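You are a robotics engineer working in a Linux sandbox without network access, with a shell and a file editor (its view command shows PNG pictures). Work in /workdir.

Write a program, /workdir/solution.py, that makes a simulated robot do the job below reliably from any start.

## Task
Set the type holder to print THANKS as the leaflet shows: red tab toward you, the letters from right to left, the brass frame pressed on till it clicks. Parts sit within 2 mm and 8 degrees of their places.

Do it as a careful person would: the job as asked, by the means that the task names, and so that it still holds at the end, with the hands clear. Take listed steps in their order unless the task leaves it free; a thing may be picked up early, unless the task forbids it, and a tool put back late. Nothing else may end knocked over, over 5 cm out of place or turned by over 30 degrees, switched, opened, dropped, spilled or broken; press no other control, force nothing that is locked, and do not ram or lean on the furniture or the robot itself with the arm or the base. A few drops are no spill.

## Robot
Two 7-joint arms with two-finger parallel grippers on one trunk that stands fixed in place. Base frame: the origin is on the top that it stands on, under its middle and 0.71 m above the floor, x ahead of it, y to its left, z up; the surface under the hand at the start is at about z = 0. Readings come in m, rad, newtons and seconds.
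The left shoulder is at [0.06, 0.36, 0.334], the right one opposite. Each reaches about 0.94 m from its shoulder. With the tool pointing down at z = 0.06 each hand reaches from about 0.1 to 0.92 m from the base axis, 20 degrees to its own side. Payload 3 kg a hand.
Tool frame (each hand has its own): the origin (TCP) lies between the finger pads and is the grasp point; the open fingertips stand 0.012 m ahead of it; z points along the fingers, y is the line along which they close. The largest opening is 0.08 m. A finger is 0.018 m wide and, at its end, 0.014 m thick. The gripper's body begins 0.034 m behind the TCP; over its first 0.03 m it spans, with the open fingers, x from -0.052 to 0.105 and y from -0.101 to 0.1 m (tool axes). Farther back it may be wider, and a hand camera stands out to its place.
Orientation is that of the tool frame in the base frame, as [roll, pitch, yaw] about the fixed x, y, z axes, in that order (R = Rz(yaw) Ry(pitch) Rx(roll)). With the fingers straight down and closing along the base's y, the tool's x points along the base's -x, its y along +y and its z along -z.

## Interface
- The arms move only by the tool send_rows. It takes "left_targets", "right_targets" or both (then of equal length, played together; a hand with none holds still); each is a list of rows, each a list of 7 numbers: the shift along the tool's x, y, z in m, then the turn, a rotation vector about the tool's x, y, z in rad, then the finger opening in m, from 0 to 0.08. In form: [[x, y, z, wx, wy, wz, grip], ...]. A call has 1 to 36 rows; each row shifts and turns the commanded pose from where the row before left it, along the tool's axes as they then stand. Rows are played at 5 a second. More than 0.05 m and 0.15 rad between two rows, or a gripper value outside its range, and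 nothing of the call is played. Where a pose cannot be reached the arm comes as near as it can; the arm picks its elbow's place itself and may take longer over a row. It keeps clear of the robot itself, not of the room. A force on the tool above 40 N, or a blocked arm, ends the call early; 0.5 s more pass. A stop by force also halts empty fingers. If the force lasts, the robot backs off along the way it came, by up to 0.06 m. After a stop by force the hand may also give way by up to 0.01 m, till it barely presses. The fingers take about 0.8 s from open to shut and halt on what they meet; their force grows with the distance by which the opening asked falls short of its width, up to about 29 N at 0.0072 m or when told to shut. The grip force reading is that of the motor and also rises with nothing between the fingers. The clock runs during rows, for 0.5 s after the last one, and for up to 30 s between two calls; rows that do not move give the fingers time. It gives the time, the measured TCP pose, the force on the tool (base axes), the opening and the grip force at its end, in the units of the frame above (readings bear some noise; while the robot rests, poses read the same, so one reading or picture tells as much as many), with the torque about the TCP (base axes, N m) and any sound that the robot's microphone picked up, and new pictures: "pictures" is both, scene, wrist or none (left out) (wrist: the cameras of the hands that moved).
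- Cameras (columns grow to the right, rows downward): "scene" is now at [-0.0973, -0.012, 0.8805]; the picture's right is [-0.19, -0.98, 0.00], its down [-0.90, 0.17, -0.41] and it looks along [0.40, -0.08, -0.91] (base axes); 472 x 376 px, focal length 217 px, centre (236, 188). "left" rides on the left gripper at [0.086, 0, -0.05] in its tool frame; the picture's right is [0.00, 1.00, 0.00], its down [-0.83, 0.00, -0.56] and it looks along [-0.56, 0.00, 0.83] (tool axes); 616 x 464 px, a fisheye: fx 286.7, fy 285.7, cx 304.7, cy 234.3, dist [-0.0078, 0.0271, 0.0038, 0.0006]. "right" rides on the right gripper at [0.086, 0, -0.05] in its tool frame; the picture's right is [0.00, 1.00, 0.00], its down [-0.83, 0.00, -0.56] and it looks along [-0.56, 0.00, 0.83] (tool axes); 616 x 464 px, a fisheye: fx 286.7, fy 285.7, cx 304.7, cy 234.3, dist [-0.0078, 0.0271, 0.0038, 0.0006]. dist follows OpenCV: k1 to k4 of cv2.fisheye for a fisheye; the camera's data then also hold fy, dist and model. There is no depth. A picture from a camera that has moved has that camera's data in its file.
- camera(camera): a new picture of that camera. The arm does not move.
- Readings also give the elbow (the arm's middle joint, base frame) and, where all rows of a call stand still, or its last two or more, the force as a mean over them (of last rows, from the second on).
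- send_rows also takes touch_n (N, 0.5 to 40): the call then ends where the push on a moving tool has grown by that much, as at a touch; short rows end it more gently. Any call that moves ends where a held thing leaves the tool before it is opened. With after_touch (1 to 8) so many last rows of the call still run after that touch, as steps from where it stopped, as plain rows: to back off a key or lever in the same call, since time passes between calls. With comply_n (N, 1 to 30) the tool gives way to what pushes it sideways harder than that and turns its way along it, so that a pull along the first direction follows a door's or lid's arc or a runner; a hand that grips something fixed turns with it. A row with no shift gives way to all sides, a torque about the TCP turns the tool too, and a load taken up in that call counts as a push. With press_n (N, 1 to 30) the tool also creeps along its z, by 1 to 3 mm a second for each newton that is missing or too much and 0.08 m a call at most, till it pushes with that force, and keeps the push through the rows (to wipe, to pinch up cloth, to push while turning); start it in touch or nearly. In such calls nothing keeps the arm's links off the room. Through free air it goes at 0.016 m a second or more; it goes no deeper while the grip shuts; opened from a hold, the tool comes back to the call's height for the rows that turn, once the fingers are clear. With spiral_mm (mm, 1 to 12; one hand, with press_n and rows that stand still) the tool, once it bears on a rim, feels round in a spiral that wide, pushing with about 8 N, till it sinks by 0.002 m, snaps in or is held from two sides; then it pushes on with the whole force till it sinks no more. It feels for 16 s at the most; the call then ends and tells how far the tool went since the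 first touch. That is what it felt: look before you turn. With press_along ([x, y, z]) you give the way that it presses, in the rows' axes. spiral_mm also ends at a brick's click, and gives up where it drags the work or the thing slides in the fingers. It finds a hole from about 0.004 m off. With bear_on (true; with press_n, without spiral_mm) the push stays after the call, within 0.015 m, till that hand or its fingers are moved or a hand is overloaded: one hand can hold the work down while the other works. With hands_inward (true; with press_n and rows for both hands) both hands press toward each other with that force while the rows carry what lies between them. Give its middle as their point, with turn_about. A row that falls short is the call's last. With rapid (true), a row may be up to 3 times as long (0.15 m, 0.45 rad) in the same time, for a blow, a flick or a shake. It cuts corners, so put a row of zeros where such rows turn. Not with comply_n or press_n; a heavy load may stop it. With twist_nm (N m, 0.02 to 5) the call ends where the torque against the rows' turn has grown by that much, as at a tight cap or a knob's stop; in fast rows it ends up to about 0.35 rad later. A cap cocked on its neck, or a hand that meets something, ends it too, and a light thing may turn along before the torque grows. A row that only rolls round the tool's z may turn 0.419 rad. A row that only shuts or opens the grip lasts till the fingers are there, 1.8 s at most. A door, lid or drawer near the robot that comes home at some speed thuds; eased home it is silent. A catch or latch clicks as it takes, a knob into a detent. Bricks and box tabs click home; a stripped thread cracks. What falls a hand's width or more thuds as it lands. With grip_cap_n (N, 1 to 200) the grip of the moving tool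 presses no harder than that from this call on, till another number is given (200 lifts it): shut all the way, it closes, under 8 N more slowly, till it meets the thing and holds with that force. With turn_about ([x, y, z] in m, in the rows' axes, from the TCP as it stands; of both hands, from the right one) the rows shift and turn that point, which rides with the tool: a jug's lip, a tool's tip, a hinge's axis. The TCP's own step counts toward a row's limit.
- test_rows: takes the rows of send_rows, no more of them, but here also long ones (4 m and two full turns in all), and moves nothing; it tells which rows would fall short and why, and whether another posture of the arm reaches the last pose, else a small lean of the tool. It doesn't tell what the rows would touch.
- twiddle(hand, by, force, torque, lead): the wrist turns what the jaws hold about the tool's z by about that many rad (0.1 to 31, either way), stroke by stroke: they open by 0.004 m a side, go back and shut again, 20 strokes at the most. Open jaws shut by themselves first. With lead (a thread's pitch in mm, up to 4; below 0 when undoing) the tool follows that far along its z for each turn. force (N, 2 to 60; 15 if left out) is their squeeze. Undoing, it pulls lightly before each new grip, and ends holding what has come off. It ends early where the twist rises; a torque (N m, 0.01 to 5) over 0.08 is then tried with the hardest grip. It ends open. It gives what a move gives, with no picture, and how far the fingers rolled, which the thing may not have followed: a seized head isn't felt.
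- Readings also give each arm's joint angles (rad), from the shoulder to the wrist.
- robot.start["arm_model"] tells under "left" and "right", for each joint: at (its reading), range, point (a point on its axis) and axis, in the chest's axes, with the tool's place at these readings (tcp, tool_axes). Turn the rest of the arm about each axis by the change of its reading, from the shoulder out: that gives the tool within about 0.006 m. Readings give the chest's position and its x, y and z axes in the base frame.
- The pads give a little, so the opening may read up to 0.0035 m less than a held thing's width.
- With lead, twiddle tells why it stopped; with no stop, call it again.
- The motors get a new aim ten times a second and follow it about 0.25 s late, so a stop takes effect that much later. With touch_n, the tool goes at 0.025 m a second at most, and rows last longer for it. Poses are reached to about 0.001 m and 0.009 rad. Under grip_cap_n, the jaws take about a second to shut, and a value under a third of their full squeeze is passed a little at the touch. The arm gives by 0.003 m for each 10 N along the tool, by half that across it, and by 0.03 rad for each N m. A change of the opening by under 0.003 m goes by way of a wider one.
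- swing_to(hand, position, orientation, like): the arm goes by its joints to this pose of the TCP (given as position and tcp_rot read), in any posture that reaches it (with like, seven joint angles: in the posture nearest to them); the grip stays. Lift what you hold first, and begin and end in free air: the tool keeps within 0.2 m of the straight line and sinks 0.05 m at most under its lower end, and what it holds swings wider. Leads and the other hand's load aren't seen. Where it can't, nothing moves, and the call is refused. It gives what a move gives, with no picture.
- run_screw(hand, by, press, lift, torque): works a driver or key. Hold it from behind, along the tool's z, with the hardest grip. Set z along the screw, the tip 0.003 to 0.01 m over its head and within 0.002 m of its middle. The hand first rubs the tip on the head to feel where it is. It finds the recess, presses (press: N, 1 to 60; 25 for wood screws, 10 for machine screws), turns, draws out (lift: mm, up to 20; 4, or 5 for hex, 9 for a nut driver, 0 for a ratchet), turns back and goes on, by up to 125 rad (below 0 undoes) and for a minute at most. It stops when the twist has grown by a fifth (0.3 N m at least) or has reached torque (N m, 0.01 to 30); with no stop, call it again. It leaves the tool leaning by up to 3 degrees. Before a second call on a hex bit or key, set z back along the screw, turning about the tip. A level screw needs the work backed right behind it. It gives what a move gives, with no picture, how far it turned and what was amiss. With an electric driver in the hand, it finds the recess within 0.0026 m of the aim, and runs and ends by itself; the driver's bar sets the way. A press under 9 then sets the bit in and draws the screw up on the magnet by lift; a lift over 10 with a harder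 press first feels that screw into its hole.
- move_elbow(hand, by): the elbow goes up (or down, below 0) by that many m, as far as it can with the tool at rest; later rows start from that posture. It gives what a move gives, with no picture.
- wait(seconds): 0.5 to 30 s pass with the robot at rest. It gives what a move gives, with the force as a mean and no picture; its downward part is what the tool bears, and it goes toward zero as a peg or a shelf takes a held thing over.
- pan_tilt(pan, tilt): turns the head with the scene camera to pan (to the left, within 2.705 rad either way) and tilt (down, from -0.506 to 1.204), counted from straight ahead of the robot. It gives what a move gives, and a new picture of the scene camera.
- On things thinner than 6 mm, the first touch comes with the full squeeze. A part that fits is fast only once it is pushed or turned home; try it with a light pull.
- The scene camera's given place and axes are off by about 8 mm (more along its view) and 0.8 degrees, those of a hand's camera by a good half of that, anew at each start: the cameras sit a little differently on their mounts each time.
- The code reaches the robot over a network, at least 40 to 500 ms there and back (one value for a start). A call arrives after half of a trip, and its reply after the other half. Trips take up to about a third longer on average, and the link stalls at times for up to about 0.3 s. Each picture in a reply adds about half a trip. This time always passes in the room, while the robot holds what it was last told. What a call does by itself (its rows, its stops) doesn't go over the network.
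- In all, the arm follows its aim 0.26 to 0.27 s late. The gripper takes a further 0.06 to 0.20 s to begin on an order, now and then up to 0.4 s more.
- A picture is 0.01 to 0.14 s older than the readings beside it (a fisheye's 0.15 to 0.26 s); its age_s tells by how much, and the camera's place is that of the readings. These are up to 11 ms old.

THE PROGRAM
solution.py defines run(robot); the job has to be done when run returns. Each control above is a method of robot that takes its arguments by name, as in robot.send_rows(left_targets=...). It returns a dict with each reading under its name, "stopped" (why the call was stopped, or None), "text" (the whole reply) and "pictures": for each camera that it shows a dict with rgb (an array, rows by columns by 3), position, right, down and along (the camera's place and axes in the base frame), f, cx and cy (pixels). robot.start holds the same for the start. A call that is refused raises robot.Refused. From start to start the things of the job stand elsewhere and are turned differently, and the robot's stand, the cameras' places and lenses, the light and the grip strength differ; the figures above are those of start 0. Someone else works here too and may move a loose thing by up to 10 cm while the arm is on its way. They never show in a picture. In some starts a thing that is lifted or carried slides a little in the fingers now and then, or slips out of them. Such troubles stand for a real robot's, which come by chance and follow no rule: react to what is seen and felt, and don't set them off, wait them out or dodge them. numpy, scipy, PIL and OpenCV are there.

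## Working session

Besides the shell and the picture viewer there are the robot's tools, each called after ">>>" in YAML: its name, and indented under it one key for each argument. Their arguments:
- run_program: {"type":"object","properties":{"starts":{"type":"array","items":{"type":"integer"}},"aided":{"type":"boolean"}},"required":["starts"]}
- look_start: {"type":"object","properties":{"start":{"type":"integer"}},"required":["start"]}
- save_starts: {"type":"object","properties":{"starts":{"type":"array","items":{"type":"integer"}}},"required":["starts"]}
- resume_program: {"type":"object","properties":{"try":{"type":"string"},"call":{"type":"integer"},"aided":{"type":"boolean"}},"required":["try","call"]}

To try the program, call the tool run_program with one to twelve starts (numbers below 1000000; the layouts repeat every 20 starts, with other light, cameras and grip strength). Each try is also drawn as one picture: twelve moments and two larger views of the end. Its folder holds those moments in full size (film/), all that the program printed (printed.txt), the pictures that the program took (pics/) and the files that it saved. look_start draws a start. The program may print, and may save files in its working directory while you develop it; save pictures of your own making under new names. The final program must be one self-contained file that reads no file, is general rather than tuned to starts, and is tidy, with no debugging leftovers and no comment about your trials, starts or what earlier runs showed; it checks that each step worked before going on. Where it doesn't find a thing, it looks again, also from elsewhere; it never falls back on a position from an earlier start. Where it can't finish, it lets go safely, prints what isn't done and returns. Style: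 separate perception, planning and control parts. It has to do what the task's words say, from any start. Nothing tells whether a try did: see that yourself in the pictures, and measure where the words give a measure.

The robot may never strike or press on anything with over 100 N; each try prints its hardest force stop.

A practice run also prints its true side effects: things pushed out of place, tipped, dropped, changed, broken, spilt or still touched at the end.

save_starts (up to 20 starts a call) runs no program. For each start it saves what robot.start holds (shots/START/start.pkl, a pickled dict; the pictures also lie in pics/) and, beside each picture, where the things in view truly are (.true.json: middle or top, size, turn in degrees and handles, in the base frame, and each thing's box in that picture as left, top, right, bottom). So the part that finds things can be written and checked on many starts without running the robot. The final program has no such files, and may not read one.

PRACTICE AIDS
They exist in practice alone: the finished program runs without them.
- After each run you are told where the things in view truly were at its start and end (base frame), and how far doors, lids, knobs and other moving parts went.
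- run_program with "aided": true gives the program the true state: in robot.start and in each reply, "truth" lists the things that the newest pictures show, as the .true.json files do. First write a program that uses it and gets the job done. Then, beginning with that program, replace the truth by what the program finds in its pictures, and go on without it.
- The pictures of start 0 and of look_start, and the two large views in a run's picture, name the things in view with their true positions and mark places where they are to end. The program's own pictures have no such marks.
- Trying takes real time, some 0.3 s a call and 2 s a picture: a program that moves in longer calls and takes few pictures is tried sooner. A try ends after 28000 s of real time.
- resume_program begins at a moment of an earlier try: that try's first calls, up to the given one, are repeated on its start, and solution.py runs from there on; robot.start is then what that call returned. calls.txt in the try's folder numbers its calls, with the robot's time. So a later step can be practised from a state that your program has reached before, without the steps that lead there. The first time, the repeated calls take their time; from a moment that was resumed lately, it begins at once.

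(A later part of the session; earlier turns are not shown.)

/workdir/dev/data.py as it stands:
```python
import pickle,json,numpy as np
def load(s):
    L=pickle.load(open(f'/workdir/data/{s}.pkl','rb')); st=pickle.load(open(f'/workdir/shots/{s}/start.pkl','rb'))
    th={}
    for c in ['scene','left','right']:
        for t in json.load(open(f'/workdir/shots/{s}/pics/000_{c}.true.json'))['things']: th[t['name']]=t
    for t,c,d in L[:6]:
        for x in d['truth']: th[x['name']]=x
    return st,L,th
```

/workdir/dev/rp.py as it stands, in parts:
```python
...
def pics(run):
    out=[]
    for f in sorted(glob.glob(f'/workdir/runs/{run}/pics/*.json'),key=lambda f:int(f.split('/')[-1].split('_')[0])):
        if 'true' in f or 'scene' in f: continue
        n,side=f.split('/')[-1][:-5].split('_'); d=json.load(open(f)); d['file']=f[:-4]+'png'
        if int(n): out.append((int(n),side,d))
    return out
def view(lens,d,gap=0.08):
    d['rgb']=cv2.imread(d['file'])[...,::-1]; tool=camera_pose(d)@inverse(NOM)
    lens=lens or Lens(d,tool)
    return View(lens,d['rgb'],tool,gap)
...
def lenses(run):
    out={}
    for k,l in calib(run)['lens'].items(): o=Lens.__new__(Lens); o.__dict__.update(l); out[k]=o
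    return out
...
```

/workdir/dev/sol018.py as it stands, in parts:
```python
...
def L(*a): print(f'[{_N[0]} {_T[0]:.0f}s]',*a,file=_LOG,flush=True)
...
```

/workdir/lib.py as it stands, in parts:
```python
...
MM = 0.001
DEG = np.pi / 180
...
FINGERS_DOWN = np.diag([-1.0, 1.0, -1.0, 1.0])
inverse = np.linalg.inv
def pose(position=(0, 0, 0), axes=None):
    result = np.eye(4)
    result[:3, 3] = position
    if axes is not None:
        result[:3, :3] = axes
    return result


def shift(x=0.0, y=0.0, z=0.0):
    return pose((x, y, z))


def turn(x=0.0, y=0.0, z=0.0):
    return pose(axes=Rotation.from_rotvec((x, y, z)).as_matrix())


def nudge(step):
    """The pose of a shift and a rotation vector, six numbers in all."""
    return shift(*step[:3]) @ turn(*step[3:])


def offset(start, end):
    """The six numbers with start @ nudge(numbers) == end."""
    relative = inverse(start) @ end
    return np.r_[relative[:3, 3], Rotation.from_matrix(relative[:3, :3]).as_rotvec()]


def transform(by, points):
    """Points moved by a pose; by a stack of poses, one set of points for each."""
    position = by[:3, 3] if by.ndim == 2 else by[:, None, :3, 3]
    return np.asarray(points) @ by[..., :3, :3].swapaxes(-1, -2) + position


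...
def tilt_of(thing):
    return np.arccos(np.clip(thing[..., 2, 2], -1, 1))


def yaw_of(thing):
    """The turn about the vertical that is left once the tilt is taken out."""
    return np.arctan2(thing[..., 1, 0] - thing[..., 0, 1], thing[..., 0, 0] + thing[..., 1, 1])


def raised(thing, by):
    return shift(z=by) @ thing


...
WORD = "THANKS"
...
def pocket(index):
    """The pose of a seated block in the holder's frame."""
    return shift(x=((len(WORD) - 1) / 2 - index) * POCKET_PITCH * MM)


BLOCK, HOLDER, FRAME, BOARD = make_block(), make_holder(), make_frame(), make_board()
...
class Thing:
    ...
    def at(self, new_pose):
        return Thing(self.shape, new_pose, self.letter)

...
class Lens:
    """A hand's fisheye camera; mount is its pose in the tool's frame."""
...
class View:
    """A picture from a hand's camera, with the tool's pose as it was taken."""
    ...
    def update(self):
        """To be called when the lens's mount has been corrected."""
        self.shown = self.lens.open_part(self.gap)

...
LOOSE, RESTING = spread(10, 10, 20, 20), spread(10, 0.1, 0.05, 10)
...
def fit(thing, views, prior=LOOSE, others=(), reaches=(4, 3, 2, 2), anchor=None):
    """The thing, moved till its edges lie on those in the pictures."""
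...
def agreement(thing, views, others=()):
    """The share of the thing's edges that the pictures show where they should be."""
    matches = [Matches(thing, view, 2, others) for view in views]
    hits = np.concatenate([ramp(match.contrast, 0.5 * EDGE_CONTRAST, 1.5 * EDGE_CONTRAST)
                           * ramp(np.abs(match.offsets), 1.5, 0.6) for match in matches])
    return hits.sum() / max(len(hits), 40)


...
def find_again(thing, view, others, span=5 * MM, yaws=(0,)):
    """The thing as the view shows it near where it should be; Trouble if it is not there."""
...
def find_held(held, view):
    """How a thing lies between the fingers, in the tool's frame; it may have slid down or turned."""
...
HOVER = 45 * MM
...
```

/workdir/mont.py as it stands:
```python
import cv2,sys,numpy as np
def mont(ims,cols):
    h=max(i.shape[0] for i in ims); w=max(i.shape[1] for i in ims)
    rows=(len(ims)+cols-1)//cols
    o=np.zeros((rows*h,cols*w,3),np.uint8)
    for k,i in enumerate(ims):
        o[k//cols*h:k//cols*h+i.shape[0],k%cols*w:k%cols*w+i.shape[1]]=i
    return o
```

View /workdir/v/a.png

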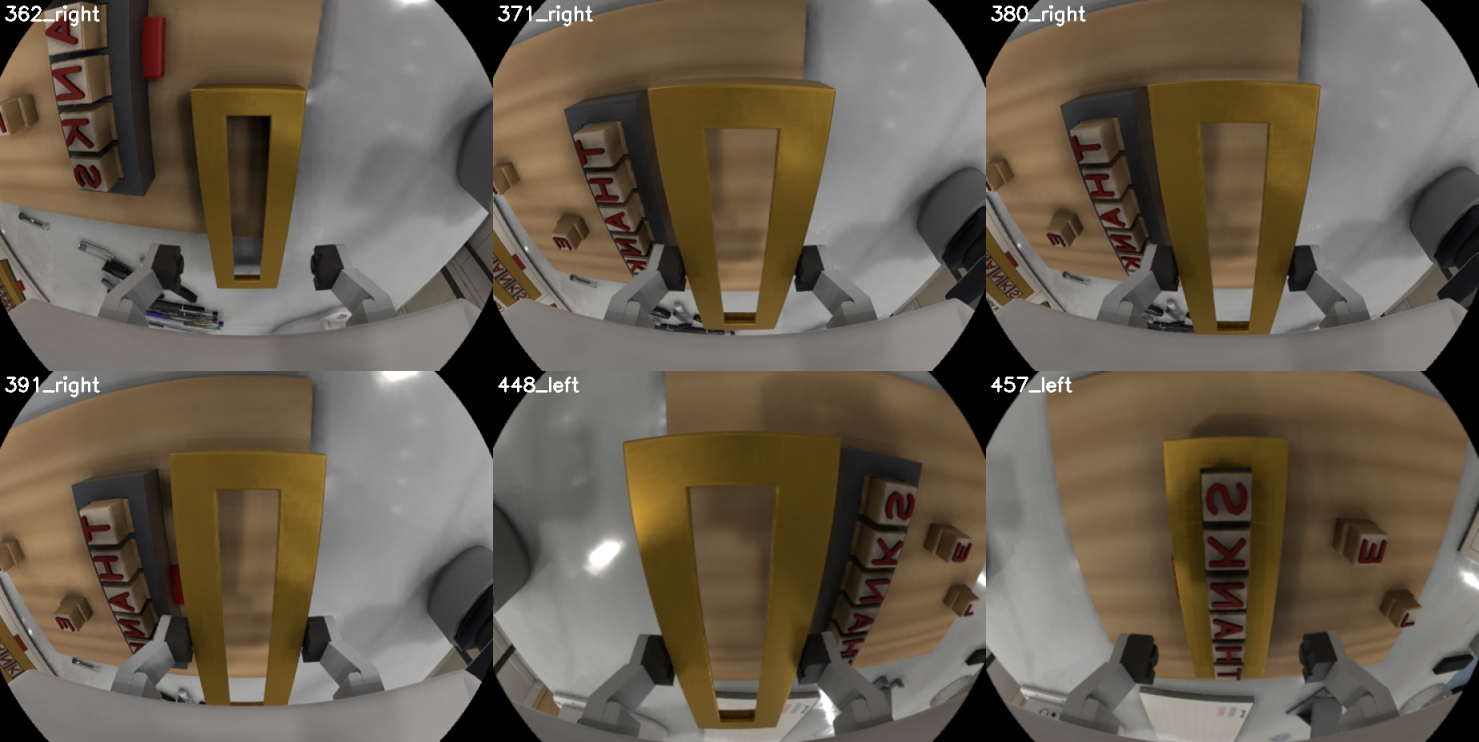

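```bash
cd /workdir && cat src/hh_tracking.py; sed -n 1,125p src/d_fitting.py; cat runs/057_start129/pics/371_right.json; ls runs/057_start129/pics | grep png | head -24
```

```text
# =============================================================================
# Perception: following a known thing in a single close view
# =============================================================================
NEARLY_RESTING = spread(4, 0.25, 2, 6)
LEAST_SCORE = {BLOCK: 0.35, HOLDER: 0.55, FRAME: 0.45}


def score_of(thing, view, others):
    return (block_score if thing.shape is BLOCK else agreement)(thing, [view], others)


def find_again(thing, view, others, span=5 * MM, yaws=(0,)):
    """The thing as the view shows it near where it should be; Trouble if it is not there."""
    prior = RESTING if tilt_of(thing.pose) < DEG else NEARLY_RESTING
    guesses = [thing, snap(thing, [view], span, yaws)]
    found = [fit(guess, [view], prior, others, (5, 4, 3, 2, 2)) for guess in guesses]
    scores = [score_of(each, view, others) for each in found]
    if max(scores) < LEAST_SCORE[thing.shape]:
        raise Trouble(f"the {thing.shape.name} is not where it was")
    return found[int(scores[1] > scores[0] + 0.05)]


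def reread(thing, view, others):
    """A block with its letter as a close view shows it, if that leaves no doubt."""
    if thing.shape is not BLOCK:
        return thing
    block, sureness = read_letter(thing, [view], others)
    return block if block.letter and (sureness or 0) > 0.86 else thing


def find_held(held, view):
    """How a thing lies between the fingers, in the tool's frame; it may have slid down or turned."""
    level_axes = turn(z=yaw_of(view.tool @ FINGERS_DOWN))[:3, :3]
    play = np.r_[np.array([0.5, 0.4, 2.5]) * MM, np.array([0.3, 5, 0.3]) * DEG]
    prior = block_diag(level_axes.T, level_axes.T) / play[:, None]
    found = []
    for drop, angle in itertools.product((0, 3, 6), (0, -8, 8)):
        guess = held.at(raised(view.tool @ turn(y=angle * DEG) @ held.pose, -drop * MM))
        guess = fit(guess, [view], prior, reaches=(6, 4, 3, 2))
        found.append((agreement(guess, [view]) - 0.004 * drop - 0.002 * abs(angle), guess))
    score, best = max(found, key=lambda pair: pair[0])
    if score < 0.3:
        raise Trouble(f"the {held.shape.name} is not seen between the fingers")
    return best.at(inverse(view.tool) @ best.pose)


# =============================================================================
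# Perception: fitting a model's edges to pictures
# =============================================================================
EDGE_CONTRAST = 0.035
PIXEL_NOISE = 1.5


def spread(level, height, tilt, yaw):
    """How far off a pose may be, in mm and degrees along the base's axes."""
    return np.r_[np.array([level, level, height]) * MM, np.array([tilt, tilt, yaw]) * DEG]


LOOSE, RESTING = spread(10, 10, 20, 20), spread(10, 0.1, 0.05, 10)


def moved(thing_pose, step):
    """The pose shifted along and turned about the base's axes, about its own origin."""
    return placed(turn(*step[3:]) @ thing_pose, thing_pose[:3, 3] + step[:3])


def visible_edges(thing, view, others=()):
    """The edges that the view shows, in the thing's own frame."""
    edges = thing.shape.edges
    edges = edges[~thing.hides(transform(thing.pose, edges.points), view.eye)]
    eye = transform(inverse(thing.pose), view.eye)
    if thing.shape is BLOCK and thing.letter and unit(eye - LETTER_LEVEL * UP)[2] > 0.45:
        # The outline of a raised letter is its foot on the near side, its top on the far.
        raised = LETTER_EDGES[thing.letter]
        lift = -MM * np.tanh(8 * raised.outward @ unit(eye))
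        edges += Edges(raised.points + lift[:, None] * UP, raised.along, raised.outward)
    return edges[view.sees(transform(thing.pose, edges.points), others)]


def edge_offsets(view, pixels, normals, reach, darker):
    """How far along its normal the picture's edge lies from each pixel, and its contrast."""
    steps = np.arange(-reach - 1, reach + 1.01, 0.5)
    line = pixels[:, None] + steps[:, None] * normals[:, None]
    aside = 1.2 * (normals[:, ::-1] * (1, -1))[:, None]
    profile = sum(sample(view.rgb, line + k * aside, cv2.INTER_CUBIC) for k in (-1, 0, 1)) / 3
    change = profile[:, 2:] - profile[:, :-2]
    strength = np.linalg.norm(change, axis=2) * ~(darker[:, None] & (change.sum(2) > 0))
    steps, rows = steps[1:-1], np.arange(len(pixels))
    peaks = (strength[:, 1:-1] >= strength[:, :-2]) & (strength[:, 1:-1] >= strength[:, 2:])
    favoured = strength[:, 1:-1] * peaks * np.exp(-(steps[1:-1] / reach) ** 2)
    best = favoured.argmax(1) + 1
    before, peak, after = (strength[rows, best + k] for k in (-1, 0, 1))
    fraction = 0.5 * (before - after) / np.minimum(before - 2 * peak + after, -1e-6)
    brightness = np.linalg.norm(profile[rows, best + 1], axis=1) + 40
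    return steps[best] + 0.5 * np.clip(fraction, -0.5, 0.5), peak * favoured.any(1) / brightness


class Matches:
    """Where a view shows the edges of a thing, searched near where they should be."""

    def __init__(self, thing, view, reach, others=()):
        edges = visible_edges(thing, view, others)
        seen_from = inverse(view.camera) @ thing.pose
        points = transform(seen_from, edges.points)
        rates = view.lens.derivative(points)
        along, outward = (np.einsum("ni,nij->nj", way @ seen_from[:3, :3].T, rates)
                          for way in (edges.along, edges.outward * (1, 1, 0)))
        normals = unit(along[:, ::-1] * (1, -1))
        self.normals = np.where((normals * outward).sum(1, keepdims=True) < 0, -normals, normals)
        self.view, self.points = view, edges.points
        self.offsets = self.contrast = np.zeros(len(points))
        pixels = view.lens.project(points)
        pocket_rim = (np.abs(edges.points[:, :2]) < (75 * MM, 20 * MM)).all(1)
        darker = pocket_rim & (thing.shape is HOLDER)
        for other in others if darker.any() else ():
            darker &= other.gap_to(transform(thing.pose, edges.points)) > 2 * MM
        if len(points):
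            self.offsets, self.contrast = edge_offsets(view, pixels, self.normals, reach, darker)
        self.targets = pixels + self.offsets[:, None] * self.normals

    def equations(self, thing_pose, tolerance):
        """Weighted misses in pixels, and their rates with the thing's and the camera's pose."""
        camera = self.view.camera
        world = transform(thing_pose, self.points)
        local = transform(inverse(camera), world)
        misses = ((self.targets - self.view.lens.project(local)) * self.normals).sum(1)
        rate = np.einsum("nij,nj->ni", self.view.lens.derivative(local), self.normals)
        world_rate = rate @ camera[:3, :3].T
        rates = np.c_[world_rate, np.cross(world - thing_pose[:3, 3], world_rate),
                      -rate, -np.cross(local, rate)]
        trust = ramp(self.contrast, 0.5 * EDGE_CONTRAST, 3 * EDGE_CONTRAST)
        weights = np.sqrt(trust / (1 + (misses / tolerance) ** 2)) / PIXEL_NOISE
        return misses * weights, rates * weights[:, None]


def solve(thing_pose, matches, tolerance, anchor, prior, lens=None):
    """The pose that best meets the matches; with a lens, its mount is corrected too."""
    for _ in range(3):
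        misses, rates = zip(*(match.equations(thing_pose, tolerance) for match in matches))
        misses, rates = np.concatenate(misses), np.vstack(rates)
        back = np.r_[anchor[:3, 3] - thing_pose[:3, 3],
                     Rotation.from_matrix(anchor[:3, :3] @ thing_pose[:3, :3].T).as_rotvec()]
        holds = prior if prior.ndim == 2 else np.diag(1 / prior)
        if lens:
            back = np.r_[back, offset(lens.mount, lens.given_mount)]
            holds = block_diag(holds, np.diag(1 / spread(5, 6, 0.7, 0.7)))
        step = np.linalg.lstsq(np.vstack([rates[:, :len(back)], holds]),
                               np.r_[misses, holds @ back], rcond=None)[0]
        thing_pose = moved(thing_pose, step[:6])
        if lens:
            lens.mount = lens.mount @ nudge(step[6:])
    return thing_pose


def fit(thing, views, prior=LOOSE, others=(), reaches=(4, 3, 2, 2), anchor=None):
    """The thing, moved till its edges lie on those in the pictures."""
    anchor = thing.pose if anchor is None else anchor
    for reach in reaches:
        matches = [Matches(thing, view, reach, others) for view in views]
        thing = thing.at(solve(thing.pose, matches, reach / 4, anchor, prior))
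    return thing


def agreement(thing, views, others=()):
    """The share of the thing's edges that the pictures show where they should be."""
    matches = [Matches(thing, view, 2, others) for view in views]
    hits = np.concatenate([ramp(match.contrast, 0.5 * EDGE_CONTRAST, 1.5 * EDGE_CONTRAST)
                           * ramp(np.abs(match.offsets), 1.5, 0.6) for match in matches])
    return hits.sum() / max(len(hits), 40)


{"position": [0.2424, -0.1037, 0.1309], "right": [-0.9983, -0.0583, 0.0001], "down": [-0.0479, 0.8224, 0.5668], "along": [-0.0331, 0.5659, -0.8238], "f": 286.7, "cx": 304.7, "cy": 234.3, "fy": 285.7, "dist": [-0.0078, 0.0271, 0.0038, 0.0006], "model": "fisheye", "age_s": 0.23}000_left.png
000_right.png
000_scene.png
005_right.png
009_left.png
012_right.png
018_right.png
020_right.png
023_right.png
025_right.png
028_right.png
031_right.png
035_right.png
039_right.png
045_left.png
048_left.png
051_left.png
053_left.png
056_left.png
059_left.png
063_left.png
067_left.png
077_right.png
095_right.png
```

```bash
cd /workdir && cat src/c_views.py; cat dev/rp.py; sed -n 1,110p src/b_models.py
```

```text
# =============================================================================
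# Perception: pictures
# =============================================================================
def ramp(values, zero, one):
    return np.clip((values - zero) / (one - zero), 0, 1)


def sample(image, pixels, how=cv2.INTER_LINEAR):
    """The image's values at an array of pixels of any shape; zero outside of it."""
    flat = np.asarray(pixels, np.float32).reshape(-1, 2)
    rows = np.pad(flat, ((0, 256 - len(flat) % 256), (0, 0))).reshape(-1, 256, 2)
    values = cv2.remap(image, rows, None, how).reshape(-1, *image.shape[2:])
    return values[:len(flat)].reshape(pixels.shape[:-1] + image.shape[2:])


def camera_pose(picture):
    left, _, right = np.linalg.svd(np.c_[picture["right"], picture["down"], picture["along"]])
    return pose(picture["position"], left @ right)


RED, WOOD, BRASS, DARK = range(4)


def colour_cues(rgb):
    """How red, wooden, brassy and dark grey each pixel is against the table's grey."""
    logs = np.log(cv2.GaussianBlur(rgb.astype(np.float32), (0, 0), 0.6) + 4)
    tones = np.dstack([logs[..., 0] - logs[..., 1], logs[..., 1] - logs[..., 2], logs[..., 1]])
    bright = tones[::4, ::4].reshape(-1, 3)
    bright = bright[bright[:, 2] > np.percentile(bright[:, 2], 35)]
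    grey = np.array([0.0, 0.02, 0.0])
    for radius in (0.2, 0.14, 0.08):
        near = np.hypot(*(bright - grey)[:, :2].T) < radius
        grey = np.median(bright[near], 0) if near.any() else grey
    red, yellow, light = np.moveaxis(tones - grey.astype(np.float32), 2, 0)
    brass = ramp(yellow, 0.45, 0.62) * ramp(red, 0.55, 0.42)
    return np.dstack([
        ramp(red - 0.7 * np.maximum(yellow, 0), 0.1, 0.7),
        ramp(red, 0.04, 0.15) * ramp(yellow, 0.08, 0.22) * ramp(red, 0.55, 0.4) * (1 - brass),
        brass,
        ramp(light, -0.2, -0.5) * ramp(np.hypot(red, yellow), 0.25, 0.12)])


class Lens:
    """A hand's fisheye camera; mount is its pose in the tool's frame."""

    def __init__(self, picture, tool):
        self.focal = np.array([picture["f"], picture["fy"]])
        self.centre = np.array([picture["cx"], picture["cy"]])
        self.distortion = np.array(picture["dist"], float)
        self.size = picture["rgb"].shape[1::-1]
        self.given_mount = self.mount = inverse(tool) @ camera_pose(picture)
        self.calibrated = False

    def project(self, points):
        radius = np.hypot(points[..., 0], points[..., 1]) + 1e-12
        angle = np.arctan2(radius, points[..., 2])
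        bent = angle * np.polyval([*self.distortion[::-1], 1], angle ** 2)
        return points[..., :2] * (bent / radius)[..., None] * self.focal + self.centre

    def derivative(self, points):
        """How each point's pixel moves with the point: n x 3 x 2."""
        step = 0.01 * MM
        moved = self.project(points[:, None] + step * np.eye(3))
        return (moved - self.project(points)[:, None]) / step

    def open_part(self, gap):
        """The pixels that show the room and not the gripper or the lens's rim."""
        coarse = 4
        columns, rows = (np.arange(0, length, coarse) + (coarse - 1) / 2 for length in self.size)
        bent = (np.dstack(np.meshgrid(columns, rows)) - self.centre) / self.focal
        angles = np.linspace(0, np.pi / 2, 90)
        table = angles * np.polyval([*self.distortion[::-1], 1], angles ** 2)
        angle = np.interp(np.linalg.norm(bent, axis=2), table, angles)
        rays = np.dstack([unit(bent) * np.sin(angle)[..., None], np.cos(angle)]).reshape(-1, 3)
        padding = (1.5 if self.calibrated else 4) * MM * np.array([[-1], [1]])
        solids = np.vstack([finger_solids(gap), HAND_SOLIDS[:2]]) + padding
        hidden = hidden_by(solids, transform(self.mount, rays), self.mount[:3, 3])
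        shown = ~hidden.reshape(angle.shape) & (angle < 63 * DEG)
        shown = cv2.resize(shown.astype(np.float32), self.size, interpolation=cv2.INTER_NEAREST)
        return cv2.erode(shown, np.ones((7, 7)), borderValue=0)


class View:
    """A picture from a hand's camera, with the tool's pose as it was taken."""

    def __init__(self, lens, rgb, tool, gap):
        self.lens, self.tool, self.gap = lens, tool, gap
        self.rgb = rgb.astype(np.float32)
        self.cues = colour_cues(rgb)
        self.update()

    def update(self):
        """To be called when the lens's mount has been corrected."""
        self.shown = self.lens.open_part(self.gap)

    @property
    def camera(self):
        return self.tool @ self.lens.mount

    @property
    def eye(self):
        return self.camera[:3, 3]

    def project(self, points):
        return self.lens.project(transform(inverse(self.camera), points))

    def sees(self, points, others=()):
        seen = sample(self.shown, self.project(points)) > 0.5
        for other in others:
            seen &= ~other.hides(points, self.eye)
        return seen

    def pixels_of(self, grid, height):
        """The pixel of each cell of a level grid."""
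        return grid.refine(self.project(grid.knots(height)))


class Grid:
    """Square cells on a level plane; rows run along x and columns along y."""

    KNOT = 7

    def __init__(self, middle, half_size, cell):
        self.cell = cell
        self.shape = tuple(2 * np.round(np.broadcast_to(half_size, 2) / cell).astype(int) + 1)
        self.origin = np.array(middle[:2]) - (np.array(self.shape) - 1) / 2 * cell

    def index(self, points):
        return np.round((points[..., :2] - self.origin) / self.cell).astype(int)

    def place(self, index, height=0.0):
        level = self.origin + np.asarray(index) * self.cell
        return np.concatenate([level, np.zeros_like(level[..., :1]) + height], -1)

    def cells(self, height=0.0):
        return self.place(np.moveaxis(np.indices(self.shape), 0, -1), height)

    def highest(self, points):
        """The height of the highest of the points in each cell."""
        heights, index = np.zeros(self.shape, np.float32), self.index(points)
        inside = self.holds(index)
        np.maximum.at(heights, tuple(index[inside].T), points[inside, 2])
        return heights

    def read(self, layer, points):
        index = np.clip(self.index(points), 0, np.array(self.shape) - 1)
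        return layer[index[..., 0], index[..., 1]]

    def grown(self, layer, radius):
        size = 2 * int(round(radius / self.cell)) + 1
        shape = cv2.MORPH_RECT if size <= 3 else cv2.MORPH_ELLIPSE
        return cv2.dilate(layer, cv2.getStructuringElement(shape, (size, size)))

    def holds(self, index):
        return ((index >= 0) & (index < self.shape)).all(-1)

    def knots(self, height):
        counts = np.array(self.shape) // self.KNOT + 2
        return self.place(np.moveaxis(np.indices(counts), 0, -1) * self.KNOT, height)

    def refine(self, at_knots):
        """Values at the knots, interpolated for every cell."""
        fine = cv2.resize(at_knots.astype(np.float32), None, fx=self.KNOT, fy=self.KNOT)
        skip = self.KNOT // 2
        return np.ascontiguousarray(fine[skip:skip + self.shape[0], skip:skip + self.shape[1]])


def mean_cues(views, grid, height):
    """The colour cues on a level plane, as a mean over the views that show it."""
    total, count = 0, 0
    for view in views:
        pixels = view.pixels_of(grid, height)
        shown = sample(view.shown, pixels)[..., None]
        total, count = total + shown * sample(view.cues, pixels), count + shown
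    return total / np.maximum(count, 1)


from dv import *
import json
NOM=pose([0.086,0,-0.05],np.array([[0,-0.82708,-0.56209],[1,0,0],[0,-0.56209,0.82708]])); NOM[:3,:3]=Rotation.from_matrix(NOM[:3,:3]).as_matrix()
def pics(run):
    out=[]
    for f in sorted(glob.glob(f'/workdir/runs/{run}/pics/*.json'),key=lambda f:int(f.split('/')[-1].split('_')[0])):
        if 'true' in f or 'scene' in f: continue
        n,side=f.split('/')[-1][:-5].split('_'); d=json.load(open(f)); d['file']=f[:-4]+'png'
        if int(n): out.append((int(n),side,d))
    return out
def view(lens,d,gap=0.08):
    d['rgb']=cv2.imread(d['file'])[...,::-1]; tool=camera_pose(d)@inverse(NOM)
    lens=lens or Lens(d,tool)
    return View(lens,d['rgb'],tool,gap)
def calib(run):
    f=f'/workdir/runs/{run}/cal.pkl'
    if os.path.exists(f): return pickle.load(open(f,'rb'))
    P=pics(run); v=view(None,P[2][2]); B=Thing(BOARD,colour_guesses(BOARD,[v],Grid(v.eye,.5,5*MM))[0]); L={}; allv=[]
    for side,own in (('right',P[3:11]),('left',P[11:19])):
        assert all(p[1]==side for p in own),[p[:2] for p in own]
        lens=view(None,own[0][2]).lens; V=[view(lens,p[2]) for p in own]
        H=Thing(HOLDER,colour_guesses(HOLDER,V[:5],Grid(B.position,.3,3*MM))[0]); print(side,calibrate(lens,H,V)); L[side]=lens; allv+=V
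    _,B=find_large(BOARD,colour_guesses(BOARD,allv,Grid(B.position,.3,4*MM),2),allv)
    out=dict(lens={k:vars(l) for k,l in L.items()},board=B.pose,corr={k:inverse(NOM)@l.mount for k,l in L.items()}); pickle.dump(out,open(f,'wb')); return out
def lenses(run):
    out={}
    for k,l in calib(run)['lens'].items(): o=Lens.__new__(Lens); o.__dict__.update(l); out[k]=o
    return out
def survey_at(run,first,count=10,before=None):
    L=lenses(run); B=Thing(BOARD,calib(run)['board']); P=[p for p in pics(run) if p[0]>=first][:count]
    V=[view(L[s],d) for n,s,d in P]; near, far = 0.09, B.position[0] + 0.38
    g = Grid(((near + far) / 2, B.position[1]), ((far - near) / 2, 0.37), 1.5 * MM)
    return V,read_scene(V,g,B,before)
def arms_of(run,s):
    import types
    st=pickle.load(open(f'/workdir/shots/{s%20}/start.pkl','rb')); L=lenses(run)
    return [types.SimpleNamespace(side=k,reach=Reach(st,k),lens=L[k]) for k in ('right','left')]
def say(sc): print('filled',sc.filled,'holder',(sc.holder.position*1e3).round(1),round(yaw_of(sc.holder.pose)/DEG,1),'frame',(sc.frame.position*1e3).round(1),'t%.0f'%(tilt_of(sc.frame.pose)/DEG),[(b.letter,(b.position*1e3).round().tolist()) for b in sc.blocks])
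# =============================================================================
# Models of the things
# =============================================================================
WORD = "THANKS"
HALF_TURN_LETTERS = ("H", "N", "S")
STROKE_WIDTH = 2.7 * MM
# Centre lines of the mirrored letters as seen from above, as x, y, x, y ... in mm.
STROKES = {
    "T": [(-5.7, 6.8, 5.7, 6.8), (0, 6.8, 0, -6.8)],
    "H": [(-5.7, 6.8, -5.7, -6.8), (5.7, 6.8, 5.7, -6.8), (-5.7, 0, 5.7, 0)],
    "A": [(-5.7, -6.8, 0, 6.8, 5.7, -6.8), (-3.9, -2.7, 3.9, -2.7)],
    "N": [(-5.7, 6.8, -5.7, -6.8, 5.7, 6.8, 5.7, -6.8)],
    "K": [(5.7, 6.8, 5.7, -6.8), (5.7, -1.6, -4.8, 6.8), (1.8, 1.2, -5.7, -6.8)],
    "S": [(-5.1, 4.9, -2.9, 6.4, -0.4, 6.8, 3.3, 6.1, 5.2, 4.1, 4.0, 1.4,
           -4.0, -1.4, -5.2, -4.1, -3.3, -6.1, 0.4, -6.8, 2.9, -6.4, 5.1, -4.9)],
    "E": [(-5.7, 6.8, 5.7, 6.8, 5.7, -6.8, -5.7, -6.8), (5.7, 0, -3.4, 0)],
    "L": [(5.7, 6.8, 5.7, -6.8, -5.7, -6.8)],
}
LETTER_LEVEL = 15 * MM
BLOCK_WIDTH = 19.8 * MM
POCKET_PITCH = 23.4
POCKET_DEPTH = 12 * MM
BOARD_HEIGHT = 12 * MM
HOLDER_HEIGHT = 22 * MM
WINDOW_HALF = 10.9 * MM


@dataclass
class Edges:
    """Points on a thing's edges, with the way each edge runs and faces."""

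    points: np.ndarray
    along: np.ndarray
    outward: np.ndarray

    def __getitem__(self, chosen):
        return Edges(self.points[chosen], self.along[chosen], self.outward[chosen])

    def __add__(self, other):
        return Edges(*(np.vstack(pair) for pair in zip(vars(self).values(), vars(other).values())))


def edges_of(solids, spacing):
    """The edges of the union of boxes, leaving out joints within a flat face."""
    found = []
    for solid, axis in itertools.product(solids, range(3)):
        along, first, second = np.roll(np.eye(3), -axis, axis=0)
        length = solid[1, axis] - solid[0, axis]
        count = int(round(length / spacing))
        quadrants = np.array([a * first + b * second for a in (-1, 1) for b in (-1, 1)])
        for corner in corners(solid)[corners(solid)[:, axis] == solid[0, axis]]:
            for index in range(count):
                point = corner + along * length * (index + 0.5) / count
                filled = gap_to(solids, point + 1e-5 * quadrants) == 0
                if filled.sum() in (1, 3):
                    found.append([point, along, unit(-quadrants[filled].sum(0))])
    return Edges(*np.array(found).swapaxes(0, 1))


def stroke_segments(letter):
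    lines = [np.reshape(line, (-1, 2)) * MM for line in STROKES[letter]]
    return np.vstack([np.stack([line[:-1], line[1:]], 1) for line in lines])


def gap_to_strokes(letter, points):
    starts, ends = stroke_segments(letter).swapaxes(0, 1)
    spans, relative = ends - starts, points[..., None, :2] - starts
    share = np.clip((relative * spans).sum(-1) / (spans ** 2).sum(-1), 0, 1)
    return np.linalg.norm(relative - share[..., None] * spans, axis=-1).min(-1) - STROKE_WIDTH / 2


def letter_edges(letter):
    found = []
    for start, end in stroke_segments(letter):
        along = np.r_[unit(end - start), 0]
        shares = np.linspace(0, 1, 1 + int(round(np.linalg.norm(end - start) / (1.5 * MM))))
        for share, side in itertools.product(shares, (-1, 1)):
            outward = side * np.cross(UP, along)
            middle = np.r_[start + share * (end - start), LETTER_LEVEL]
            found.append([middle + outward * STROKE_WIDTH / 2, along, outward])
    edges = Edges(*np.array(found).swapaxes(0, 1))
    return edges[gap_to_strokes(letter, edges.points + MM * edges.outward) > 0.9 * MM]


@dataclass(eq=False)
class Shape:
    """A kind of thing: its boxes, and the edges by which it is seen."""

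    name: str
    solids: np.ndarray
    edges: Edges = None

    def __post_init__(self):
        self.solids = np.array(self.solids)
        self.corners = np.vstack([corners(solid) for solid in self.solids])
        self.skin = np.vstack([surface_points(solid, 1.4 * MM) for solid in self.solids])
        if self.edges is None:
            self.edges = edges_of(self.solids, 4 * MM)


def make_block():
    """Foot, neck and letter; the origin is the middle of the foot's top."""
    wood = np.array([box(19.8, 25.8, (-12, -0.4)), box(19.8, 19.8, (-0.4, 13.1))])
    plate = edges_of(np.array([box(19, 19, (13, 14))]), 3 * MM)
    return Shape("block", [*wood, box(13, 15, (13, 16))],
                 edges_of(wood, 3 * MM) + plate[plate.points[:, 2] > 13.9 * MM])


def make_holder():
    """The origin is the middle of the top; x runs toward the first letter."""
```

```bash
cd /workdir/dev && export OMP_NUM_THREADS=1 && cat > t60.py <<'E'
from rp import *
run='057_start129'; L=lenses(run); P={p[0]:p for p in pics(run)}
mm=lambda v: np.round(np.asarray(v)*1e3,1).tolist()
def d6(a,b): o=offset(a,b); return f'{mm(o[:3])} {np.round(o[3:]/DEG,1).tolist()}'
v=view(L['right'],P[362][2],0.066)
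F=Thing(FRAME,pose([.22,.092,.0265])@turn(z=99*DEG)); F=find_again(F,v,[]); print('rest',mm(F.position),yaw_of(F.pose)/DEG,agreement(F,[v]))
Fl=fit(F,[v],LOOSE); print(' loose',mm(Fl.position),tilt_of(Fl.pose)/DEG,agreement(Fl,[v]))
take=raised(v.tool,-HOVER); print('tool',mm(v.tool[:3,3]),tilt_of(v.tool@FINGERS_DOWN)/DEG)
held=F.at(inverse(take)@F.pose); print('held0',mm(held.position))
H=Thing(HOLDER,pose([.312,-.002,.034])@turn(z=-87*DEG)); seated=[Thing(BLOCK,H.pose@pocket(i),WORD[i]) for i in range(6)]
h0=held
for n in (371,380,391):
    v=view(L['right'],P[n][2],0.054)
    r=find_held(held,v); w=r.at(v.tool@r.pose)
    print(n,'tool tilt %.1f'%(tilt_of(v.tool@FINGERS_DOWN)/DEG),'est %.2f'%agreement(w,[v]),d6(h0.pose,r.pose))
    out=[]
    for dx,dz,a in itertools.product((-6,0,6),(-6,-3,0,3),(-12,-6,-3,0,3,6,12)):
        g=h0.at(v.tool@h0.pose@shift(dx*MM,0,dz*MM)@turn(y=a*DEG)); g=fit(g,[v],LOOSE,reaches=(8,6,4,3,2,2)); out.append((agreement(g,[v]),g))
    out.sort(key=lambda x:-x[0])
    for s,g in out[:1]+out[10:11]: print('    free %.2f'%s,d6(h0.pose,inverse(v.tool)@g.pose))
    hh=find_again(H,v,[w,*seated],yaws=(-3,0,3)); print('    holder',mm(hh.position),round(yaw_of(hh.pose)/DEG,1),round(agreement(hh,[v],[w,*seated]),2))
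    held=r
E
python t60.py
```

```text
right True
left True
rest [220.3, 91.7, 26.5] 99.00796166441556 0.9337721940264241
 loose [220.3, 91.7, 26.4] 0.5505492903793151 0.931970363772298
tool [222.7, 80.5, 73.9] 0.38995307456705885
held0 [-11.4, 0.6, 2.4]
371 tool tilt 0.3 est 0.63 [-0.0, -0.5, -2.3] [-0.0, -0.1, 0.0]
    free 0.85 [-8.7, -0.8, -2.4] [1.7, -0.1, 0.1]
    free 0.74 [-6.1, -0.8, -2.5] [1.9, 0.0, 0.1]
    holder [311.7, -3.4, 34.0] -86.8 0.85
380 tool tilt 0.6 est 0.65 [-0.0, -0.6, -1.7] [0.0, -4.7, 0.0]
    free 0.79 [-8.5, -0.9, -1.8] [2.1, -5.3, 0.2]
    free 0.79 [-8.5, -0.9, -1.8] [2.1, -5.3, 0.2]
    holder [311.7, -3.2, 34.0] -86.8 0.86
391 tool tilt 4.2 est 0.66 [-0.1, -0.6, -0.4] [0.0, -10.2, 0.1]
    free 0.94 [-9.3, -0.7, -1.8] [1.7, -10.4, 0.3]
    free 0.73 [3.6, -0.7, 0.6] [1.2, -10.4, 0.2]
    holder [311.9, -3.0, 34.0] -86.8 0.88
```

```bash
cd /workdir && python - <<'E'
import glob,re,numpy as np,ast
rows=[]
for f in sorted(glob.glob('runs/0[3-5]*/log.txt')):
    for l in open(f):
        m=re.search(r'v(\d+) held (\S+) (\[.*?\]) (\[.*?\]) gap (\S+) (?:truth (.{8}) (\[.*?\]) tilt (\S+))?',l)
        if m: rows.append((f.split('/')[1],int(m[1]),float(m[2]),ast.literal_eval(m[3]),ast.literal_eval(m[4]),float(m[5]),m[6],ast.literal_eval(m[7]) if m[7] else None,m[8]))
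print(len(rows),sum(r[5]>40 for r in rows))
print('frames, odd:')
for r in rows:
    if r[5]>40 and (r[2]<0.72 or np.abs(r[3]).max()>2 or np.abs(r[4]).max()>2 or (r[7] and np.abs(r[7]).max()>2)): print(r)
print('blocks, odd:')
for r in rows:
    if r[5]<40 and (np.abs(r[3]).max()>3 or (r[7] and np.abs(r[7][:2]).max()>2.2)): print(r)
E
cd dev && cat >> t60.py <<'E'
v=view(L['right'],P[371][2],0.054); print('assumed frame at outlook rel. holder',mm(transform(inverse(H.pose),(v.tool@h0.pose)[:3,3])))
E
OMP_NUM_THREADS=1 python t60.py | tail -1
```

```text
462 106
frames, odd:
('031_start59', 2, 0.65, [-0.0, -0.3, -0.2], [-0.1, -0.3, 0.1], 53.8, 'brass fr', [0.0, 0.1, -0.3], '1')
('032_start59', 2, 0.65, [-0.0, -0.2, -0.3], [-0.1, -0.2, 0.1], 53.6, 'brass fr', [0.3, 0.1, -0.3], '0')
('034_start66', 43, 0.71, [-0.0, -0.0, -0.3], [-0.0, -0.4, 0.2], 53.6, 'brass fr', [-0.1, 0.3, -0.5], '0')
('039_start66', 32, 0.68, [-0.1, -0.0, -0.3], [-0.1, -0.5, -0.1], 54.1, 'brass fr', [-0.2, -0.1, 0.0], '0')
('039_start68', 40, 0.7, [-0.0, -0.1, -0.2], [-0.0, -0.4, -0.1], 53.7, 'brass fr', [-0.0, 0.5, 0.1], '0')
('039_start70', 28, 0.7, [-0.0, 0.1, 0.1], [-0.1, -0.4, 0.1], 53.6, 'brass fr', [-0.3, 0.8, -0.2], '0')
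('039_start78', 37, 0.68, [-0.0, 0.4, -0.2], [0.0, -0.2, -0.0], 53.6, 'brass fr', [-0.7, 0.8, -0.3], '0')
('040_start80', 41, 0.74, [-0.1, 0.3, -2.2], [0.0, 0.8, 0.2], 54.0, 'brass fr', [-0.2, 1.4, 2.7], '0')
('040_start88', 45, 0.71, [-0.0, 0.2, -0.0], [-0.0, -0.2, -0.1], 53.7, 'brass fr', [-0.1, 0.8, 0.2], '0')
('048_start116', 14, 0.7, [0.1, -0.1, -0.7], [-0.1, -0.2, 0.1], 53.9, 'brass fr', [-0.2, 0.2, -0.2], '0')
('048_start116', 23, 0.65, [-0.3, 0.2, 1.8], [0.0, -4.6, 0.1], 53.9, 'brass fr', [-0.7, 1.5, -1.2], '3')
('050_start17', 33, 0.71, [-0.6, -0.0, 0.4], [-0.0, -0.2, -0.2], 53.8, 'brass fr', [0.2, 0.5, 0.5], '1')
blocks, odd:
('034_start62', 25, 0.96, [0.5, 0.0, 3.3], [0.0, -1.6, -0.0], 18.9, 'letter n', [0.2, -0.3, 0.5], '1')
('034_start62', 31, 0.92, [0.0, -0.0, 3.5], [-0.0, -0.3, 0.0], 18.9, 'letter k', [-0.5, -0.3, 0.1], '0')
('034_start62', 33, 0.91, [2.3, 0.1, 4.3], [-0.1, 1.4, 0.1], 17.9, 'letter k', [0.2, 0.1, -0.3], '1')
('034_start72', 25, 0.72, [-1.9, 0.1, 0.7], [0.0, -1.3, -0.0], 19.2, 'letter n', [-0.1, 3.3, -0.7], '1')
('034_start76', 2, 0.86, [0.3, 0.3, 5.1], [0.0, 0.6, 0.0], 18.8, 'letter t', [-0.1, -0.9, -0.1], '1')
('034_start79', 2, 0.94, [0.2, 0.1, 4.1], [-0.0, -0.3, -0.0], 19.2, 'letter t', [-0.0, -1.5, -0.4], '2')
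('034_start79', 24, 0.94, [0.0, 0.5, 3.1], [0.0, -0.5, 0.0], 18.9, 'letter s', [-0.4, 0.5, 0.8], '1')
('040_start80', 10, 0.81, [-2.8, 0.2, 1.1], [0.0, 1.6, -0.0], 19.3, 'letter t', [-4.3, -1.2, -1.3], '2')
('040_start80', 21, 0.95, [3.1, 0.1, -1.4], [-0.0, -2.0, 0.0], 19.2, 'letter a', [0.3, 0.3, 3.7], '3')
('040_start80', 33, 0.95, [0.2, 0.0, 4.0], [0.0, -0.7, -0.0], 19.3, 'letter k', [-0.0, 0.3, -0.3], '1')
('042_start20', 23, 0.65, [-1.4, 0.1, 0.7], [-0.0, -3.7, 0.0], 19.4, 'letter n', [-0.1, -4.3, -0.9], '5')
('050_start0', 6, 0.63, [-0.3, -0.0, 1.2], [-0.0, -6.1, 0.0], 19.1, 'letter h', [0.5, -3.4, -0.2], '0')
('050_start0', 8, 0.6, [-2.7, -0.1, 1.4], [-0.0, 0.4, 0.1], 19.1, 'letter h', [0.4, -5.8, -2.8], '8')
('050_start0', 10, 0.54, [-2.7, -0.1, 2.9], [-0.0, 0.4, -0.0], 19.1, 'letter h', [-0.2, -9.0, -4.3], '8')
('050_start2', 9, 0.92, [0.1, 0.1, 3.1], [0.0, -0.2, -0.0], 18.8, 'letter h', [-0.4, -0.7, 0.1], '1')
assumed frame at outlook rel. holder [0.2, -76.0, 45.0]
```

```bash
cd /workdir/dev && cat dv.py | head -40; nproc; cat > t61.py <<'E'
from rp import *
import re,ast
SH={'block':BLOCK,'frame':FRAME,'holder':HOLDER}
CEN={BLOCK:[0,0,.002],HOLDER:[0,0,-.011],FRAME:[0,0,-.007]}
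def cases():
    out=[]
    for f in sorted(glob.glob('/workdir/runs/0[3-5]*/log.txt')):
        for l in open(f):
            m=re.search(r'v(\d+) held (\S+) (\[.*?\]) (\[.*?\]) gap (\S+) (?:truth (.{8}) (\[.*?\]) tilt (\S+))?',l)
            p=m and f[:-7]+f'v{int(m[1]):03d}_held.pkl'
            if m and os.path.exists(p): out.append((p,np.r_[np.array(ast.literal_eval(m[3]))*MM,np.array(ast.literal_eval(m[4]))*DEG],m[7] and np.array(ast.literal_eval(m[7]))*MM,m[8]))
    return out
def load(c):
    d=pickle.load(open(c[0],'rb')); rgb,tool,gap,l=d['view']; lens=Lens.__new__(Lens); lens.__dict__.update(l)
    v=View(lens,rgb,tool,gap); n,p,letter=d['thing']; held=Thing(SH[n],p,letter)
    old=held.at(nudge(c[1])@held.pose)
    truth=None if c[2] is None else transform(tool@old.pose,CEN[held.shape])-c[2]
    return v,held,old,truth
def level(v): return turn(z=yaw_of(v.tool@FINGERS_DOWN))[:3,:3]
if __name__=='__main__':
    C=cases(); print(len(C),sum(c[2] is not None for c in C))
    for c in C:
        if c[2] is None: continue
        v,held,old,truth=load(c); s=(truth-transform(v.tool@held.pose,CEN[held.shape]))@level(v)/MM
        if np.linalg.norm(s)>2.5: print(c[0][14:-9],held.shape.name,held.letter,'tool tilt %.0f'%(tilt_of(v.tool@FINGERS_DOWN)/DEG),'slide',s.round(1),'tilt',c[3])
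E
OMP_NUM_THREADS=1 python t61.py
```

```text
import sys; sys.path[:0]=['/workdir','/workdir/dev']
from lib import *
import lib, pickle, time
from data import load
from mont import mont
np.set_printoptions(precision=3,suppress=True,linewidth=200)
def toolof(d,h): return pose(d[h+'_position'],Rotation.from_euler('xyz',d[h+'_tcp_rot']).as_matrix())
def views_of(L):
    t,h,d=L[0]; lens=Lens(d['pictures'][h],toolof(d,h))
    V=[View(lens,d['pictures'][h]['rgb'],toolof(d,h),d[h+'_finger_gap']) for t,h,d in L]
    for v,l in zip(V,L): v.tag=l[0]
    return lens,V
def crop(view,things,centre=None,half=60,k=4,others=()):
    c=view.project(np.array(centre if centre is not None else things[0].position)); 
    M=np.array([[k,0,k*(half-c[0])],[0,k,k*(half-c[1])]])
    im=cv2.convertScaleAbs(cv2.warpAffine(view.rgb[...,::-1],M,(2*half*k,2*half*k),flags=cv2.INTER_CUBIC),alpha=1.4)
    for t in things:
        e=visible_edges(t,view,others)
        for u in view.project(transform(t.pose,e.points)): cv2.circle(im,tuple((M@np.r_[u,1]*16).astype(int)),16,(255,255,0),-1,cv2.LINE_AA,4)
    return im
def save(ims,cols,name='a'): cv2.imwrite(f'/workdir/v/{name}.png',mont(ims,cols))
def calibrated(s):
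    st,L,th=load(s); lens,V=views_of(L); lens.mount,H,F,B=pickle.load(open(f'/workdir/data/cal{s}.pkl','rb')); lens.calibrated=True
    [v.update() for v in V]
    return V,th,Thing(HOLDER,H),Thing(FRAME,F),Thing(BOARD,B)
def hcol(h):
    u=np.interp(h,[0,.012,.04,.08,.2],[0,70,170,220,255]).astype('u1'); im=cv2.applyColorMap(u,cv2.COLORMAP_TURBO); im[h<-.005]=0; return im
def ortho(V,g,z):
    S=[sample(v.rgb,v.pixels_of(g,z)) for v in V]; W=[sample(v.shown,v.pixels_of(g,z))[...,None] for v in V]
    return cv2.convertScaleAbs((sum(s*w for s,w in zip(S,W))/(sum(W)+1e-3))[...,::-1],alpha=1.3)
import glob,os
def sv(s):
    f=f'/workdir/data/sv{s}.pkl'
    if not os.path.exists(f): os.system(f"cp {sorted(glob.glob(f'/workdir/runs/*_start{s}/sv.pkl'))[-1]} {f}")
    d=pickle.load(open(f,'rb')); lenses=[]
    for l in d['lens']:
        o=Lens.__new__(Lens); o.__dict__.update(l); lenses.append(o)
    return [View(lenses[k],rgb,tool,gap) for k,rgb,tool,gap in d['views']],Thing(BOARD,d['board']),d['truth']
def pack(sc): return dict(grid=sc.grid,clutter=sc.clutter,board=sc.board.pose,holder=sc.holder.pose,frame=sc.frame.pose,blocks=[(b.pose,b.letter) for b in sc.blocks],filled=sc.filled)
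def unpack(d): return Scene(d['grid'],d['clutter'],Thing(BOARD,d['board']),Thing(HOLDER,d['holder']),Thing(FRAME,d['frame']),[Thing(BLOCK,p,l) for p,l in d['blocks']],set(d['filled']))
2
462 462
034_start62/v025 block N tool tilt 1 slide [ 0.3  0.2 -3.8] tilt 1
034_start62/v031 block K tool tilt 0 slide [ 0.4 -0.5 -3.6] tilt 0
034_start62/v033 block K tool tilt 0 slide [-2.9  0.3 -4. ] tilt 1
034_start63/v032 block S tool tilt 0 slide [ 0.2 -0.  -2.6] tilt 0
034_start72/v027 block N tool tilt 4 slide [-2.4  0.1  1.3] tilt 2
034_start76/v002 block T tool tilt 5 slide [-0.2 -0.6 -5. ] tilt 1
034_start79/v002 block T tool tilt 0 slide [-1.6  0.1 -3.7] tilt 2
034_start79/v024 block S tool tilt 0 slide [-0.4  0.1 -3.9] tilt 1
039_start71/v002 block T tool tilt 5 slide [-0.5  0.4 -3.5] tilt 0
039_start75/v025 block K tool tilt 0 slide [-1.3  0.3 -2.6] tilt 1
040_start80/v017 block H tool tilt 10 slide [-3.3 -0.  -0.1] tilt 1
040_start80/v021 block A tool tilt 10 slide [-2.  -0.2 -1.8] tilt 3
040_start80/v033 block K tool tilt 0 slide [-0.3  0.  -3.7] tilt 1
041_start95/v015 block T tool tilt 10 slide [ 0.1  0.1 -2.6] tilt 2
042_start20/v025 block N tool tilt 4 slide [-3.7  0.   1.1] tilt 5
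042_start22/v019 block A tool tilt 0 slide [ 0.1 -0.6 -3.2] tilt 0
048_start116/v023 frame None tool tilt 0 slide [-0.4 -0.4 -2.9] tilt 3
050_start0/v008 block H tool tilt 4 slide [-3.1 -0.1  1.6] tilt 8
050_start0/v010 block H tool tilt 4 slide [-6.2  0.6  1.6] tilt 8
050_start0/v013 block H tool tilt 5 slide [-1.6  0.4 -2. ] tilt 0
050_start0/v031 block K tool tilt 0 slide [ 0.4  0.4 -3.3] tilt 1
050_start2/v009 block H tool tilt 0 slide [-0.7  0.5 -3.2] tilt 1
050_start6/v006 block H tool tilt 5 slide [-0.6 -0.2 -2.9] tilt 1
```

```bash
cd /workdir/dev && cat > t62.py <<'E'
from t61 import *
import multiprocessing as mp
def table(c,pert):
    v,held,old,truth=load(c); A=level(v)
    if pert is not None:
        held=held.at(inverse(v.tool)@pose(-A@np.array([pert[0],0,-pert[1]])*MM)@v.tool@turn(y=-pert[2]*DEG)@held.pose)
    out=[]; t0=time.time()
    for sx,slides in ((0.5,(0,)),(2.5,(-9,-6,-3,0,3,6,9))):
        play=np.r_[np.array([sx,0.4,2.5])*MM,np.array([0.3,5,0.3])*DEG]; prior=block_diag(A.T,A.T)/play[:,None]
        for aside,drop,angle in itertools.product(slides,(0,3,6),(0,-8,8)):
            g=held.at(pose(A@np.array([aside,0,-drop])*MM)@v.tool@turn(y=angle*DEG)@held.pose); g=fit(g,[v],prior,reaches=(6,4,3,2))
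            err=(transform(g.pose,CEN[g.shape])-truth)@A/MM; mv=(g.position-(v.tool@held.pose)[:3,3])@A/MM
            out.append([sx,aside,drop,angle,agreement(g,[v]),*err,*mv,tilt_of(g.pose)/DEG])
    return dict(name=c[0][14:-9],shape=held.shape.name,T=np.array(out),pert=pert,t=time.time()-t0,tilt=c[3])
if __name__=='__main__':
    C=cases(); rng=np.random.default_rng(1)
    odd=[c for c in C if any(k in c[0] for k in ('034_start62','034_start72','040_start80','042_start20','050_start0','048_start116','start59'))]
    rest=[c for c in C if not any(c is o for o in odd)]; rest=[rest[i] for i in rng.permutation(len(rest))[:130]]
    jobs=[(c,None) for c in odd+rest]+[(c,(rng.uniform(-10,10),rng.uniform(0,5),rng.uniform(-6,6))) for c in rest[:100]]
    print(len(jobs))
    with mp.Pool(2) as p: R=p.starmap(table,jobs,4)
    pickle.dump(R,open('/tmp/t62.pkl','wb')); print(np.mean([r['t'] for r in R]))
E
time OMP_NUM_THREADS=1 python t62.py
```

```text
286
0.7057306666474242
real	1m48.257s
user	3m31.665s
sys	0m1.816s
```

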